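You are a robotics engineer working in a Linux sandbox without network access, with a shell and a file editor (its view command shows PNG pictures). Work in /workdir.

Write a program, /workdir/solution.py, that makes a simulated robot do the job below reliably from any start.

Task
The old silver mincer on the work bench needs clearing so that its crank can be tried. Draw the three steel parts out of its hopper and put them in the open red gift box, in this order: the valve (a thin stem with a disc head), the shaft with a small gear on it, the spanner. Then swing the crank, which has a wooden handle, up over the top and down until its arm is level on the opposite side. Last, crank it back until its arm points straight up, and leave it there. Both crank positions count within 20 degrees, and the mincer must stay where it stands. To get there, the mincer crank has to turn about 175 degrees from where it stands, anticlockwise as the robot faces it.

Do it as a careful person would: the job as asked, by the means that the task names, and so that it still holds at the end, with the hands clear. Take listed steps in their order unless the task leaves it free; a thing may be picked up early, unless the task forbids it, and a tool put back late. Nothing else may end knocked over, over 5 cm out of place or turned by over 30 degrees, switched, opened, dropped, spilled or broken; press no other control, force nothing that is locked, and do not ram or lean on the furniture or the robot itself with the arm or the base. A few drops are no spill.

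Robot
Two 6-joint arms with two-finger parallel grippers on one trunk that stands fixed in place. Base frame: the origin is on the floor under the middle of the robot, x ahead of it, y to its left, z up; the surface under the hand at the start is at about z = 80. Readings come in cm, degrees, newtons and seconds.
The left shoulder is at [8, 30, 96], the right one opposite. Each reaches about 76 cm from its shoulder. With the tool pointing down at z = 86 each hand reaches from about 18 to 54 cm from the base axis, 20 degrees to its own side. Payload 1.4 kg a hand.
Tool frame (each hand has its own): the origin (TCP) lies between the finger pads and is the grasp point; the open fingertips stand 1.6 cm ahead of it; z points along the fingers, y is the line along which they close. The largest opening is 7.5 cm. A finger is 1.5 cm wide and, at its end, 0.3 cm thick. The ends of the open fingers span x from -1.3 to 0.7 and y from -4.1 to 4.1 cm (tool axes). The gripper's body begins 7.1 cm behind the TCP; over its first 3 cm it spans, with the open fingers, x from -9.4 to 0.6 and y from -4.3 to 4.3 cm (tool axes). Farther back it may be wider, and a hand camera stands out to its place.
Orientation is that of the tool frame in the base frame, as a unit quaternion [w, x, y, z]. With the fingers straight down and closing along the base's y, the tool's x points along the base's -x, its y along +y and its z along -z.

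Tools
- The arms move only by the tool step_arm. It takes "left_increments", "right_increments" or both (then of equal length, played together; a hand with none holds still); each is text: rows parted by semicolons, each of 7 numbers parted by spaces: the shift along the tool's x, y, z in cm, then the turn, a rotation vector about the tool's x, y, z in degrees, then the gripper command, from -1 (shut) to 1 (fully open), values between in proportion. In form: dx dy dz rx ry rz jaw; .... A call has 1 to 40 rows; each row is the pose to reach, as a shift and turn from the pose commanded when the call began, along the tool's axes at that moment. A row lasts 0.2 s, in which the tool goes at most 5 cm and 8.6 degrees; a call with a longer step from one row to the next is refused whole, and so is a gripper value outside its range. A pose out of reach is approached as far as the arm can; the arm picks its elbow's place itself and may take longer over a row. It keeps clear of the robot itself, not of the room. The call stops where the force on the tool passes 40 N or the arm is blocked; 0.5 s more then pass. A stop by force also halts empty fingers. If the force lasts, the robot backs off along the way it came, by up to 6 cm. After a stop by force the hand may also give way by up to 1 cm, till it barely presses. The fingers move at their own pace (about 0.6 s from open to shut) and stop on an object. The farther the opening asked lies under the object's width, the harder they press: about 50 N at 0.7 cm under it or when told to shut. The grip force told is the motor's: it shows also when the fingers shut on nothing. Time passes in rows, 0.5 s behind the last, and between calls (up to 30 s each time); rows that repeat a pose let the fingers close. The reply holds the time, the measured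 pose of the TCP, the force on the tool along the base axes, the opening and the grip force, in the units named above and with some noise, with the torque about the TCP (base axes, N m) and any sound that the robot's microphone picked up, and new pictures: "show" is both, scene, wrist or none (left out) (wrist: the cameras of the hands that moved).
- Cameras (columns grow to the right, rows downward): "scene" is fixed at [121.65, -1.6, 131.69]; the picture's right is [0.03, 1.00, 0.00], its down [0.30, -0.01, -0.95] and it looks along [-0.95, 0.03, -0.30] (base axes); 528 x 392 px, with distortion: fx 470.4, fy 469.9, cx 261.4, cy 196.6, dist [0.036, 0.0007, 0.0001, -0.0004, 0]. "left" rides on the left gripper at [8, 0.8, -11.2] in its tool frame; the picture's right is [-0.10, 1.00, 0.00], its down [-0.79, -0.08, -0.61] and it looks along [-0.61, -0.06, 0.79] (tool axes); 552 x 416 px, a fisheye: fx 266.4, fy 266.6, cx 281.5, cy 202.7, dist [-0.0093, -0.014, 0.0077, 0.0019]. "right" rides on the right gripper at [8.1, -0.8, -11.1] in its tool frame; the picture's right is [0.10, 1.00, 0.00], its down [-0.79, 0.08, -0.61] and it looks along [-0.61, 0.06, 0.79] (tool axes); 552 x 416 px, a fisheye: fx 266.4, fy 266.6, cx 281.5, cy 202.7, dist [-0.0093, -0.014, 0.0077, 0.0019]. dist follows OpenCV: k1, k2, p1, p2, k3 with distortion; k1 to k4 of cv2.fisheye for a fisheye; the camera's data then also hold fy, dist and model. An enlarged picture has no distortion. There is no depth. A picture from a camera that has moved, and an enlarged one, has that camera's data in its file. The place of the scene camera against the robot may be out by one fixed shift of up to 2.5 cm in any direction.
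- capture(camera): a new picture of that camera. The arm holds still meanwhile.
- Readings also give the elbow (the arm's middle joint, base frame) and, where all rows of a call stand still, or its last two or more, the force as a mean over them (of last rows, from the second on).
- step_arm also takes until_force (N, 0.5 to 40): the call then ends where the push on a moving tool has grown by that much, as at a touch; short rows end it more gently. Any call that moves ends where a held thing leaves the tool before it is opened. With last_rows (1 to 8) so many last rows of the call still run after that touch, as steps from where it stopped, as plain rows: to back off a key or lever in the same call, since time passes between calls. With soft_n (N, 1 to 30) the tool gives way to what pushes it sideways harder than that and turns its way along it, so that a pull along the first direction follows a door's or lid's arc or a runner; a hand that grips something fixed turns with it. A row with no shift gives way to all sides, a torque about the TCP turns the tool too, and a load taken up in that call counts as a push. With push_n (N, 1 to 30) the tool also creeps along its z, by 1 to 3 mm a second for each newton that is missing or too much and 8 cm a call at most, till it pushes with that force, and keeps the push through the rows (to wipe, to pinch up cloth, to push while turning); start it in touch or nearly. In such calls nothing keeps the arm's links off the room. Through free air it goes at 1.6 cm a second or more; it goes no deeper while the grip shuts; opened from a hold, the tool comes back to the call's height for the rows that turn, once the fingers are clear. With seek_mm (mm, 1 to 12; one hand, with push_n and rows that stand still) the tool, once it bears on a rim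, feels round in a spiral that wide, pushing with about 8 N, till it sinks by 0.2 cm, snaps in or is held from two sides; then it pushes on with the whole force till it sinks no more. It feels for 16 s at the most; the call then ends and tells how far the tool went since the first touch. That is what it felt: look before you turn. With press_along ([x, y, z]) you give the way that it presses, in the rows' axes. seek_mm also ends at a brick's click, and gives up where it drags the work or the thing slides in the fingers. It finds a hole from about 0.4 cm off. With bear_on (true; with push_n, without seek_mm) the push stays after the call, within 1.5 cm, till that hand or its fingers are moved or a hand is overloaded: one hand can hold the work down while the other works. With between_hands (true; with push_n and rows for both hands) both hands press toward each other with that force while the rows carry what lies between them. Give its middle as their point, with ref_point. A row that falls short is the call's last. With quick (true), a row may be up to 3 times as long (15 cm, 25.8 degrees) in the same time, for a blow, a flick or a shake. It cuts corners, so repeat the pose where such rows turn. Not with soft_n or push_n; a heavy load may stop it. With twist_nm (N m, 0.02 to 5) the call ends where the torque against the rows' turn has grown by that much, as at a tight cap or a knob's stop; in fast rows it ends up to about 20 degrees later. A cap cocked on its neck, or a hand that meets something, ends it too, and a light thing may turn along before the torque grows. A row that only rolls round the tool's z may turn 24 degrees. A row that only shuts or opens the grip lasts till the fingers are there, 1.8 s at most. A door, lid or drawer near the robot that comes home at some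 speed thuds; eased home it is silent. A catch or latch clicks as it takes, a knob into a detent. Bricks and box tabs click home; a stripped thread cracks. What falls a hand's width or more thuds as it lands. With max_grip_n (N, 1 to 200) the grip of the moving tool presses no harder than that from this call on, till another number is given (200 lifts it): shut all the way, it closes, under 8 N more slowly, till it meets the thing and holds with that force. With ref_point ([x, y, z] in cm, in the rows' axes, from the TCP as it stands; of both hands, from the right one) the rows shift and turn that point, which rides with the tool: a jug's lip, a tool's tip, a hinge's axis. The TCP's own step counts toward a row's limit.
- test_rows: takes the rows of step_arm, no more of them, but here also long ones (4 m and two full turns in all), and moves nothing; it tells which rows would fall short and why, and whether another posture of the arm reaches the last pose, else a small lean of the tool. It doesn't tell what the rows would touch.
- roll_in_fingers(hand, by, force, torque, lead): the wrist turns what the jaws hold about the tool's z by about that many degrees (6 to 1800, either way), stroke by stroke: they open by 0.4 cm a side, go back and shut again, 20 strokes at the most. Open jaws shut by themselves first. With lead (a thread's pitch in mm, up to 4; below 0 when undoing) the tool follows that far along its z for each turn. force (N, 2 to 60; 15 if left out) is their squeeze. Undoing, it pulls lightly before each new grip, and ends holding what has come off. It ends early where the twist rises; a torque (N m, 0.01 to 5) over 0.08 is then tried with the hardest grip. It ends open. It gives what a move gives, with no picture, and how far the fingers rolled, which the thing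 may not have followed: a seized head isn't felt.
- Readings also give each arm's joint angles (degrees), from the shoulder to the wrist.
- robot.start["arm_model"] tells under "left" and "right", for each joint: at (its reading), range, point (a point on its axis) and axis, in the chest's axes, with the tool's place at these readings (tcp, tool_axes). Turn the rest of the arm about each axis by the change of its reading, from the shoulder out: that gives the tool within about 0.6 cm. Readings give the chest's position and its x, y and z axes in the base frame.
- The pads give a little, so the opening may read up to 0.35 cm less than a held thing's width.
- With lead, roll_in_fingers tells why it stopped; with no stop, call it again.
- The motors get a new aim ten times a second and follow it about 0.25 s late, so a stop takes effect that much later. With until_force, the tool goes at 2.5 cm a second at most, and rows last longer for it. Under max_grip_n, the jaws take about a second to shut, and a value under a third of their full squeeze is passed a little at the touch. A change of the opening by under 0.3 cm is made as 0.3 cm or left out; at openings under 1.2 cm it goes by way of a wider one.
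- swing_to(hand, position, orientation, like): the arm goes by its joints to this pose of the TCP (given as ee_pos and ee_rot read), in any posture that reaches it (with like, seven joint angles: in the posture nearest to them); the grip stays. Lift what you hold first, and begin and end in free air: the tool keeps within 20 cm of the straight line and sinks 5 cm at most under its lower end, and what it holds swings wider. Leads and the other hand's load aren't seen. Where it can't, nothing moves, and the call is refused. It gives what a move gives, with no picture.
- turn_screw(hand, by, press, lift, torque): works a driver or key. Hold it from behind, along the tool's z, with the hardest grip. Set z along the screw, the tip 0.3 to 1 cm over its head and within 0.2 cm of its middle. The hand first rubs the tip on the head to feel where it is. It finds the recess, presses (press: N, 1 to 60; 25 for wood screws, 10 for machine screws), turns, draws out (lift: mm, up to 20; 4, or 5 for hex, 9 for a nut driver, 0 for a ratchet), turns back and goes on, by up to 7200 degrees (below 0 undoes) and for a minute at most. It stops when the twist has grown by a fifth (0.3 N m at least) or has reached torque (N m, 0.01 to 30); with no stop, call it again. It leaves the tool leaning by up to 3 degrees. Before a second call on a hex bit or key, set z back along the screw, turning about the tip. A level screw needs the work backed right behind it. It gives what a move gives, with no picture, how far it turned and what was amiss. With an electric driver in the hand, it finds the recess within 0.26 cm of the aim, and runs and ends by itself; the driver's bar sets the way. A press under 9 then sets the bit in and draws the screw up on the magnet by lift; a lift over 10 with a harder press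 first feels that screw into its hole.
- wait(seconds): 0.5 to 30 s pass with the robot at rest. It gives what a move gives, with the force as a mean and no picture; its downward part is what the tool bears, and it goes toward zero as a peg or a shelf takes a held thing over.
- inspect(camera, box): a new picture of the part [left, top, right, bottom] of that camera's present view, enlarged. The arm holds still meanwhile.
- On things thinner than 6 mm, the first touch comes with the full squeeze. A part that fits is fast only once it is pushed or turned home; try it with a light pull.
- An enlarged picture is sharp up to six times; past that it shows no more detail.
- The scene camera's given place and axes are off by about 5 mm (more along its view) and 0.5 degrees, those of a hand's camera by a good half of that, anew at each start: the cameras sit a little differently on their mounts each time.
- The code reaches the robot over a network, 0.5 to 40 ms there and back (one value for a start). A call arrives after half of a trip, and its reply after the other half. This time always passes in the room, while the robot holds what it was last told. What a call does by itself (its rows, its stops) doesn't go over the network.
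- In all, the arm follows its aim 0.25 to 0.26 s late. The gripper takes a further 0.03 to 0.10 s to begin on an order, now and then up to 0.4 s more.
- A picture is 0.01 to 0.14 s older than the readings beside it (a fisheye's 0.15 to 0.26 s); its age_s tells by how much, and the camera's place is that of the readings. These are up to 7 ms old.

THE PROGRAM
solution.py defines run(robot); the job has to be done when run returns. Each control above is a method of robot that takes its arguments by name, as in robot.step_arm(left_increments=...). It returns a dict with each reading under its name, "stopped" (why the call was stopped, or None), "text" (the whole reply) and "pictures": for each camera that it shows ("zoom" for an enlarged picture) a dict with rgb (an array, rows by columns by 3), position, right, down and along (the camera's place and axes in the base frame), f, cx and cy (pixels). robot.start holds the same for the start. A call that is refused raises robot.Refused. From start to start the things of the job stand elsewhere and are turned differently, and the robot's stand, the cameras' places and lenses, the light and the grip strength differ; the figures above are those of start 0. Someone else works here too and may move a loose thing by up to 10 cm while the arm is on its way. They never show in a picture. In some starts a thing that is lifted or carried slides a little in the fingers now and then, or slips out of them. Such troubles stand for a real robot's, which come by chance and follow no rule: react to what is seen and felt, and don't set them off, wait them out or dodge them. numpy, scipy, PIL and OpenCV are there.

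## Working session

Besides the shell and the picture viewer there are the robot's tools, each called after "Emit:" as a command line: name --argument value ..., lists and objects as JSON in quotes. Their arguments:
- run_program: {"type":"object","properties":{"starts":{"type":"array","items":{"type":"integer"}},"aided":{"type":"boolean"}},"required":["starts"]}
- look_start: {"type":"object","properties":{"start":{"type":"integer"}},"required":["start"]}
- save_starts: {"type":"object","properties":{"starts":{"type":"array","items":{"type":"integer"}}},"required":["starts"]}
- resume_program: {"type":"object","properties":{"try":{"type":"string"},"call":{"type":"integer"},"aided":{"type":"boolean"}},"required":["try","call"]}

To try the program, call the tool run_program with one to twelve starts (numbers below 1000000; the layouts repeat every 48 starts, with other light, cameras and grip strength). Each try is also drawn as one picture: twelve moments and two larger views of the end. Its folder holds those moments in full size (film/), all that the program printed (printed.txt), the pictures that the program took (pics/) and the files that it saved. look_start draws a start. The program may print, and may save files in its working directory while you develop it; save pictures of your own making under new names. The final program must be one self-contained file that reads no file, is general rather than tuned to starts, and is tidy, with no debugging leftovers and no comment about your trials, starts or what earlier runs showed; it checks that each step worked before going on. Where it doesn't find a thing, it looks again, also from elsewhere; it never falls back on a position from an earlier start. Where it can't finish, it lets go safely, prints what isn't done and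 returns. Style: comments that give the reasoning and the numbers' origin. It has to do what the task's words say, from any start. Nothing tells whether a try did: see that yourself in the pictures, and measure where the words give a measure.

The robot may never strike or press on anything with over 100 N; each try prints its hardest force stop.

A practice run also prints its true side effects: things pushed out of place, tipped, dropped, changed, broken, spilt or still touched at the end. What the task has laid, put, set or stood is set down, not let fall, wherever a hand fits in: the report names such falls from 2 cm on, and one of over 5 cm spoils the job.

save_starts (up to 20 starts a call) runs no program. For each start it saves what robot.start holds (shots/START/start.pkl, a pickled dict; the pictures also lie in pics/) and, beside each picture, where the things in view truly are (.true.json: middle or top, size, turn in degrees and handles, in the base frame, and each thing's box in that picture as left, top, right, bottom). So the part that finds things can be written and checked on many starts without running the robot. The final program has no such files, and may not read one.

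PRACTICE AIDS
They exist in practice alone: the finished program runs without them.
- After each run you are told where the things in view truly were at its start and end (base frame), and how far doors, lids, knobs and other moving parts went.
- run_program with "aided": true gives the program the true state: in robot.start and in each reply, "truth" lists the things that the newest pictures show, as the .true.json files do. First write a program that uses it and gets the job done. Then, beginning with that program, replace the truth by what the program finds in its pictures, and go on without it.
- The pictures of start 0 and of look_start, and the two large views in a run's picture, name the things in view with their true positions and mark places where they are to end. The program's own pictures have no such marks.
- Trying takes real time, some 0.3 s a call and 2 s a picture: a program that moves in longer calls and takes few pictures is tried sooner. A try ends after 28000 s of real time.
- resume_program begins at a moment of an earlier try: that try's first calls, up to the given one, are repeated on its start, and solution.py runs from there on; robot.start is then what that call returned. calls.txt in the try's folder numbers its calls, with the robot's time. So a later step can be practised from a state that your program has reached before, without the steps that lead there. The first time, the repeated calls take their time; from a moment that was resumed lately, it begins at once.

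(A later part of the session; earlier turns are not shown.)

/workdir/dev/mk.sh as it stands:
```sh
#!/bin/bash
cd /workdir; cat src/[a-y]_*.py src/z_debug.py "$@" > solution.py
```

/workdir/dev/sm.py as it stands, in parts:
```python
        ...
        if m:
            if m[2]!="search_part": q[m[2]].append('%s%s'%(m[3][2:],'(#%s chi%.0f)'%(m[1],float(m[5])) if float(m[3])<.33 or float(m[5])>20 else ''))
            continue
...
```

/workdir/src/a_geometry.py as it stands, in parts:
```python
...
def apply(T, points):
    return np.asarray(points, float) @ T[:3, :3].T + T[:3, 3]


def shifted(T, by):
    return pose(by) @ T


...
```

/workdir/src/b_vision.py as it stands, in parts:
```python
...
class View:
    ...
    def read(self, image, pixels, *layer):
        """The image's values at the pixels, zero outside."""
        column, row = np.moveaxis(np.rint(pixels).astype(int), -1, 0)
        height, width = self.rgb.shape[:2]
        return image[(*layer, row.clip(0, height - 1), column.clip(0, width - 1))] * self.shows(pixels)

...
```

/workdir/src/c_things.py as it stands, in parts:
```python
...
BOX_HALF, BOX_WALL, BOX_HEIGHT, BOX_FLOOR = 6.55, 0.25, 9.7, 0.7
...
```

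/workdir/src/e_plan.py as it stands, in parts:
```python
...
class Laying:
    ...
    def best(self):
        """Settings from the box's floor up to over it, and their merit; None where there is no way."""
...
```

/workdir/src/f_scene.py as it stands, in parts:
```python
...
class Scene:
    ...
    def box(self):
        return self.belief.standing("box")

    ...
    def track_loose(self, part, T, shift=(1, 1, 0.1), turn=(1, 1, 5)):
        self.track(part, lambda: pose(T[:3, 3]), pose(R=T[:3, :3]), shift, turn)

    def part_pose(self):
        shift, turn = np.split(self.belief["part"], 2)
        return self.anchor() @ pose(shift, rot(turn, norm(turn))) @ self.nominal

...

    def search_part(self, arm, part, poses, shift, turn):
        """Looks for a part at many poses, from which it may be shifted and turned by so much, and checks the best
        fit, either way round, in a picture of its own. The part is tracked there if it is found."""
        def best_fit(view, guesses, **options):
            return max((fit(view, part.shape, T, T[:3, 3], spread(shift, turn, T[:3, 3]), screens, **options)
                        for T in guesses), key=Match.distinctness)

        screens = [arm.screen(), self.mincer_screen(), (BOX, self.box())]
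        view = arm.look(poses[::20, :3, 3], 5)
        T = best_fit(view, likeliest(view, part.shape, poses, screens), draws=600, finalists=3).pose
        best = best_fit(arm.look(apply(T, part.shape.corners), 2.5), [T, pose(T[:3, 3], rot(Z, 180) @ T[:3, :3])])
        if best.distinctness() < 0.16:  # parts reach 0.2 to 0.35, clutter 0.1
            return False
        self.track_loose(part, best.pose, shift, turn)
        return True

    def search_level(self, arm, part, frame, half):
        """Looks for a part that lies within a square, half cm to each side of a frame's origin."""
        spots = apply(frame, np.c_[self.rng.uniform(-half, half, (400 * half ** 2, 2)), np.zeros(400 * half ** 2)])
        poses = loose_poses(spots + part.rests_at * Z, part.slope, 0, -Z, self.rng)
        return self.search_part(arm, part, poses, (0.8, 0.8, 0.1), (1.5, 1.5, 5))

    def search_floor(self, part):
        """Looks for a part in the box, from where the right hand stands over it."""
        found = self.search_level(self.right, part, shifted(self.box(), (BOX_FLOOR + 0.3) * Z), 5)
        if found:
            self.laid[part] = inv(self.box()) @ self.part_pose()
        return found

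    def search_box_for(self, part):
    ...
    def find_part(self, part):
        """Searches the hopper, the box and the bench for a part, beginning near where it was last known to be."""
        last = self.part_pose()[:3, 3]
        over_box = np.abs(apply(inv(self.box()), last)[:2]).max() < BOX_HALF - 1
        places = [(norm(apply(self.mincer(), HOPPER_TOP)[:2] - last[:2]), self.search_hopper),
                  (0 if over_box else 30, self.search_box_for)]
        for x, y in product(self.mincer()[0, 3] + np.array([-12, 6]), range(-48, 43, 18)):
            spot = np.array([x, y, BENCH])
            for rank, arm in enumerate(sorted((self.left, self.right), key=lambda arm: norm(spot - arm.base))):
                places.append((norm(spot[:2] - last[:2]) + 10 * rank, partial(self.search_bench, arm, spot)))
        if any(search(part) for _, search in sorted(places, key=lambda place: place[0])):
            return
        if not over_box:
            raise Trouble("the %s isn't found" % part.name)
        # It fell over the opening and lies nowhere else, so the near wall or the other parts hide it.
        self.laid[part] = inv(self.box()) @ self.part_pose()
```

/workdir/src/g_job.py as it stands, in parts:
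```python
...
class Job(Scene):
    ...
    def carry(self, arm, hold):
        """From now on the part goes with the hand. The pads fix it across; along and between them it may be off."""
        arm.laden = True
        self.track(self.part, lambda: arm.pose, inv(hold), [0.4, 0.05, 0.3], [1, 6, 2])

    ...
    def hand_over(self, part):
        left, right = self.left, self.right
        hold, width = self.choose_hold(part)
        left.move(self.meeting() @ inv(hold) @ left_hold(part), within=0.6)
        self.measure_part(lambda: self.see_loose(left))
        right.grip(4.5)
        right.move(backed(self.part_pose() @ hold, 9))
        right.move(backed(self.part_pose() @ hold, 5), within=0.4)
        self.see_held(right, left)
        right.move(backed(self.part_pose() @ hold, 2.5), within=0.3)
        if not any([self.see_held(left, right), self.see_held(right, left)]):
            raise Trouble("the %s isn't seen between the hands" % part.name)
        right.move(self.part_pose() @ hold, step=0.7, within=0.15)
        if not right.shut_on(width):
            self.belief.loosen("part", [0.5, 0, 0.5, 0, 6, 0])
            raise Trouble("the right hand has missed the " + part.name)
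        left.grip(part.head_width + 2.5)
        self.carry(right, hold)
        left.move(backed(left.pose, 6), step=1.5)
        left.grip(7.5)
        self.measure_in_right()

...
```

```bash
cd /workdir && sed -i 's/^            q\[m\[2\]\].append/            if m[2]!="search_part": q[m[2]].append/; s/^        m=re.match(r.NOTE (laying/        if l.startswith("DIST"): notes["dist"].append("#%s:%s"%(l.split()[1],l.split()[2][2:])) if float(l.split()[2])>.09 else None; continue\n&/' dev/sm.py && python dev/sm.py 022
```

```text
== 022_start0
   63.7 FAULT drop valve right row 23 at [ 47.54  -6.13 106.66]
   63.7 STOP the part has slipped out of the right hand [ 47.86  -6.14 106.77]
   63.7 TROUBLE in lay Trouble('the part has slipped out of the right hand')
   99.6 NOTE find_part ('valve at [53.64 -3.29 80.89] axis [-0.8   0.6  -0.02]', 'bench')
   99.6 TROUBLE in pick_up Trouble('the valve lies where no hand can take it')
   137.2 NOTE find_part ('valve at [53.75 -3.24 80.9 ] axis [-0.81  0.59 -0.02]', 'bench')
   137.2 TROUBLE in pick_up Trouble('the valve lies where no hand can take it')
   175.3 NOTE find_part ('valve at [53.85 -3.25 80.89] axis [-0.8   0.6  -0.03]', 'bench')
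   175.3 TROUBLE in pick_up Trouble('the valve lies where no hand can take it')
   213.5 NOTE find_part ('valve at [53.91 -3.22 80.9 ] axis [-0.81  0.59 -0.03]', 'bench')
   213.5 TROUBLE in pick_up Trouble('the valve lies where no hand can take it')
   237.5 NOTE find_part ('valve at [53.36 -3.68 80.88] axis [-0.71  0.7   0.05]', 'bench')
   237.5 TROUBLE in pick_up Trouble('the valve lies where no hand can take it')
    find_crank 5.4 1.5 1.8 0.8 1.6 1.2 | laying 0.88 0.89 | dist #50:35 #74:33 #98:27 #111:10 #122:34 #135:13 #138:22
    see_mincer 31(#83 chi1)
== 022_start1022
   38.7 FAULT drop valve left row 3 at [ 64.17   8.81 104.03]
   38.7 STOP the part has slipped out of the left hand [ 64.99  10.9  109.06]
   38.7 TROUBLE in draw Trouble('the part has slipped out of the left hand')
   86.0 NOTE find_part ('valve at [71.37 31.12 81.03] axis [-0.39 -0.91  0.15]', 'bench')
   124.3 NOTE set_down valve at [40.93 -6.87 81.75] axis [-0.92  0.39  0.09]
   308.5 TROUBLE in find_part Trouble("the valve isn't found")
   494.6 TROUBLE in find_part Trouble("the valve isn't found")
   689.7 TROUBLE in find_part Trouble("the valve isn't found")
   877.0 TROUBLE in find_part Trouble("the valve isn't found")
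   993.0 NOTE find_part ('valve at [40.71 -7.17 81.08] axis [-0.9   0.41  0.17]', 'bench')
   1081.6 FAULT drop shaft left row 17 at [ 48.73   2.48 107.67]
   1081.6 STOP the part has slipped out of the left hand [ 49.31   2.88 111.4 ]
   1081.6 TROUBLE in hand_over Trouble('the part has slipped out of the left hand')
   1110.1 NOTE find_part ('shaft at [52.42  0.45 81.12] axis [-0.21 -0.98  0.02]', 'bench')
   1110.1 TROUBLE in pick_up Trouble('the shaft lies where no hand can take it')
   1137.4 NOTE find_part ('shaft at [52.48  0.48 81.12] axis [-0.21 -0.98  0.02]', 'bench')
   1137.4 TROUBLE in pick_up Trouble('the shaft lies where no hand can take it')
   1163.9 NOTE find_part ('shaft at [52.51  0.51 81.14] axis [-0.21 -0.98  0.02]', 'bench')
   1163.9 TROUBLE in pick_up Trouble('the shaft lies where no hand can take it')
   1191.2 NOTE find_part ('shaft at [52.55  0.47 81.14] axis [-0.2  -0.98  0.02]', 'bench')
   1191.2 TROUBLE in pick_up Trouble('the shaft lies where no hand can take it')
   1219.0 NOTE find_part ('shaft at [52.55  0.45 81.13] axis [-0.21 -0.98  0.02]', 'bench')
   1219.0 TROUBLE in pick_up Trouble('the shaft lies where no hand can take it')
    find_crank 5.9 5.8 5.4 5.7 5.5 5.9 5.1 4.6 5.1 5.0 5.5 | dist #42:20 #66:17 #67:14 #254:17 #255:17 #510:31 #547:18 #548:28 #559:10 #563:30 #564:16 #579:30 #580:17 #595:32 #596:18 #611:29 #612:16 | search_floor False False False False False False | laying 0.96 0.79 | descend 0.1 0.2 | see_near_end 0.002
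    see_loose 25(#71 chi9) 16(#259 chi7)
    see_held 31(#517 chi2)
== 022_start3
   67.4 FAULT drop valve right row 33 at [ 45.29 -21.82 105.34]
   67.4 STOP the part has slipped out of the right hand [ 45.64 -21.81 105.49]
   67.4 TROUBLE in lay Trouble('the part has slipped out of the right hand')
   116.4 NOTE find_part ('valve at [ 57.15 -18.47  81.06] axis [-0.57 -0.81  0.16]', 'bench')
   116.4 TROUBLE in pick_up Trouble('the valve lies where no hand can take it')
   138.6 NOTE find_part ('valve at [ 56.58 -18.55  82.01] axis [-0.56 -0.82  0.14]', 'laid')
   153.6 FAULT drop shaft left row 6 at [ 58.35   0.09 104.43]
   153.6 STOP the part has slipped out of the left hand [ 58.21  -0.81 108.19]
   153.6 TROUBLE in draw Trouble('the part has slipped out of the left hand')
   185.2 NOTE find_part ('shaft at [57.84  0.49 97.38] axis [-0.28 -0.29  0.91]', 'seated')
   224.8 NOTE set_down shaft at [40.9   4.75 81.61] axis [0.7  0.71 0.03]
   231.5 NOTE find_part ('shaft at [40.99  4.45 81.11] axis [ 0.79  0.62 -0.  ]', 'bench')
   330.8 FAULT drop spanner right row 18 at [ 46.35  -0.32 107.2 ]
   330.8 STOP the part has slipped out of the right hand [ 46.05  -0.49 106.95]
   330.8 TROUBLE in lay Trouble('the part has slipped out of the right hand')
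   388.5 NOTE find_part ('spanner at [43.25  7.75 80.26] axis [ 0.78 -0.63  0.03]', 'bench')
    find_crank 5.7 5.2 5.0 4.1 4.7 6.8 48.3 90.3 | laying 0.86 0.84 0.93 0.83 0.81 0.9 | dist #58:51 #70:45 #88:27 #102:22 #124:10 #165:12 #173:39 #194:24 | search_floor True False True | descend 0.2 0.0 0.3 0.3 | see_near_end 0.001 0.111 0.05 | swing 55>51.4 96>94.9 137>136.9 182>180.5 129>136.4 92>92.3 87>87.4 | push_crank 177.4 90.3
    see_mincer 32(#223 chi4)
    see_held 38(#24 chi24)
== 022_start55
   63.4 FAULT drop valve right row 22 at [ 55.65 -18.75 106.17]
   63.4 STOP the part has slipped out of the right hand [ 55.98 -18.62 106.09]
   63.4 TROUBLE in lay Trouble('the part has slipped out of the right hand')
   263.3 TROUBLE in find_part Trouble("the valve isn't found")
   448.4 TROUBLE in find_part Trouble("the valve isn't found")
   641.8 TROUBLE in find_part Trouble("the valve isn't found")
   830.1 TROUBLE in find_part Trouble("the valve isn't found")
   1026.1 TROUBLE in find_part Trouble("the valve isn't found")
    find_crank 5.1 -16.6 -17.1 -16.5 -17.2 -16.2 | laying 0.77 0.75 | search_floor False False False False False | dist #267:18 #450:16 #451:15
    see_loose 17(#271 chi4) 18(#455 chi10)
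    see_held 37(#24 chi26)
```

```bash
cd /workdir && python - <<'E'
def sub(p,a,b,cnt=1):
    s=open(p).read(); assert s.count(a)>=1,(p,a); open(p,'w').write(s.replace(a,b) if cnt==0 else s.replace(a,b,cnt))
S='src/f_scene.py'
sub(S,'''        self.track_loose(part, best.pose, shift, turn)
        return True
''','''        self.track_loose(part, best.pose, shift, turn)
        if self.over_box():
            self.laid[part] = inv(self.box()) @ best.pose
        return True
''')
sub(S,'''        found = self.search_level(self.right, part, shifted(self.box(), (BOX_FLOOR + 0.3) * Z), 5)
        if found:
            self.laid[part] = inv(self.box()) @ self.part_pose()
        return found
''','''        return self.search_level(self.right, part, shifted(self.box(), (BOX_FLOOR + 0.3) * Z), 5)
''')
sub(S,'''        last = self.part_pose()[:3, 3]
        over_box = np.abs(apply(inv(self.box()), last)[:2]).max() < BOX_HALF - 1
''','''        last, over_box = self.part_pose()[:3, 3], self.over_box()
''')
sub(S,'''    def search_part(self''','''    def over_box(self):
        return np.abs((inv(self.box()) @ self.part_pose())[:2, 3]).max() < BOX_HALF

    def search_part(self''')
sub('src/g_job.py',"        self.carry(right, hold)\n        left.move","        self.carry(right, hold)\n        self.near_end = None\n        left.move")
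E
bash dev/mk.sh && python -c "import solution"
```

```text
(no output)
```

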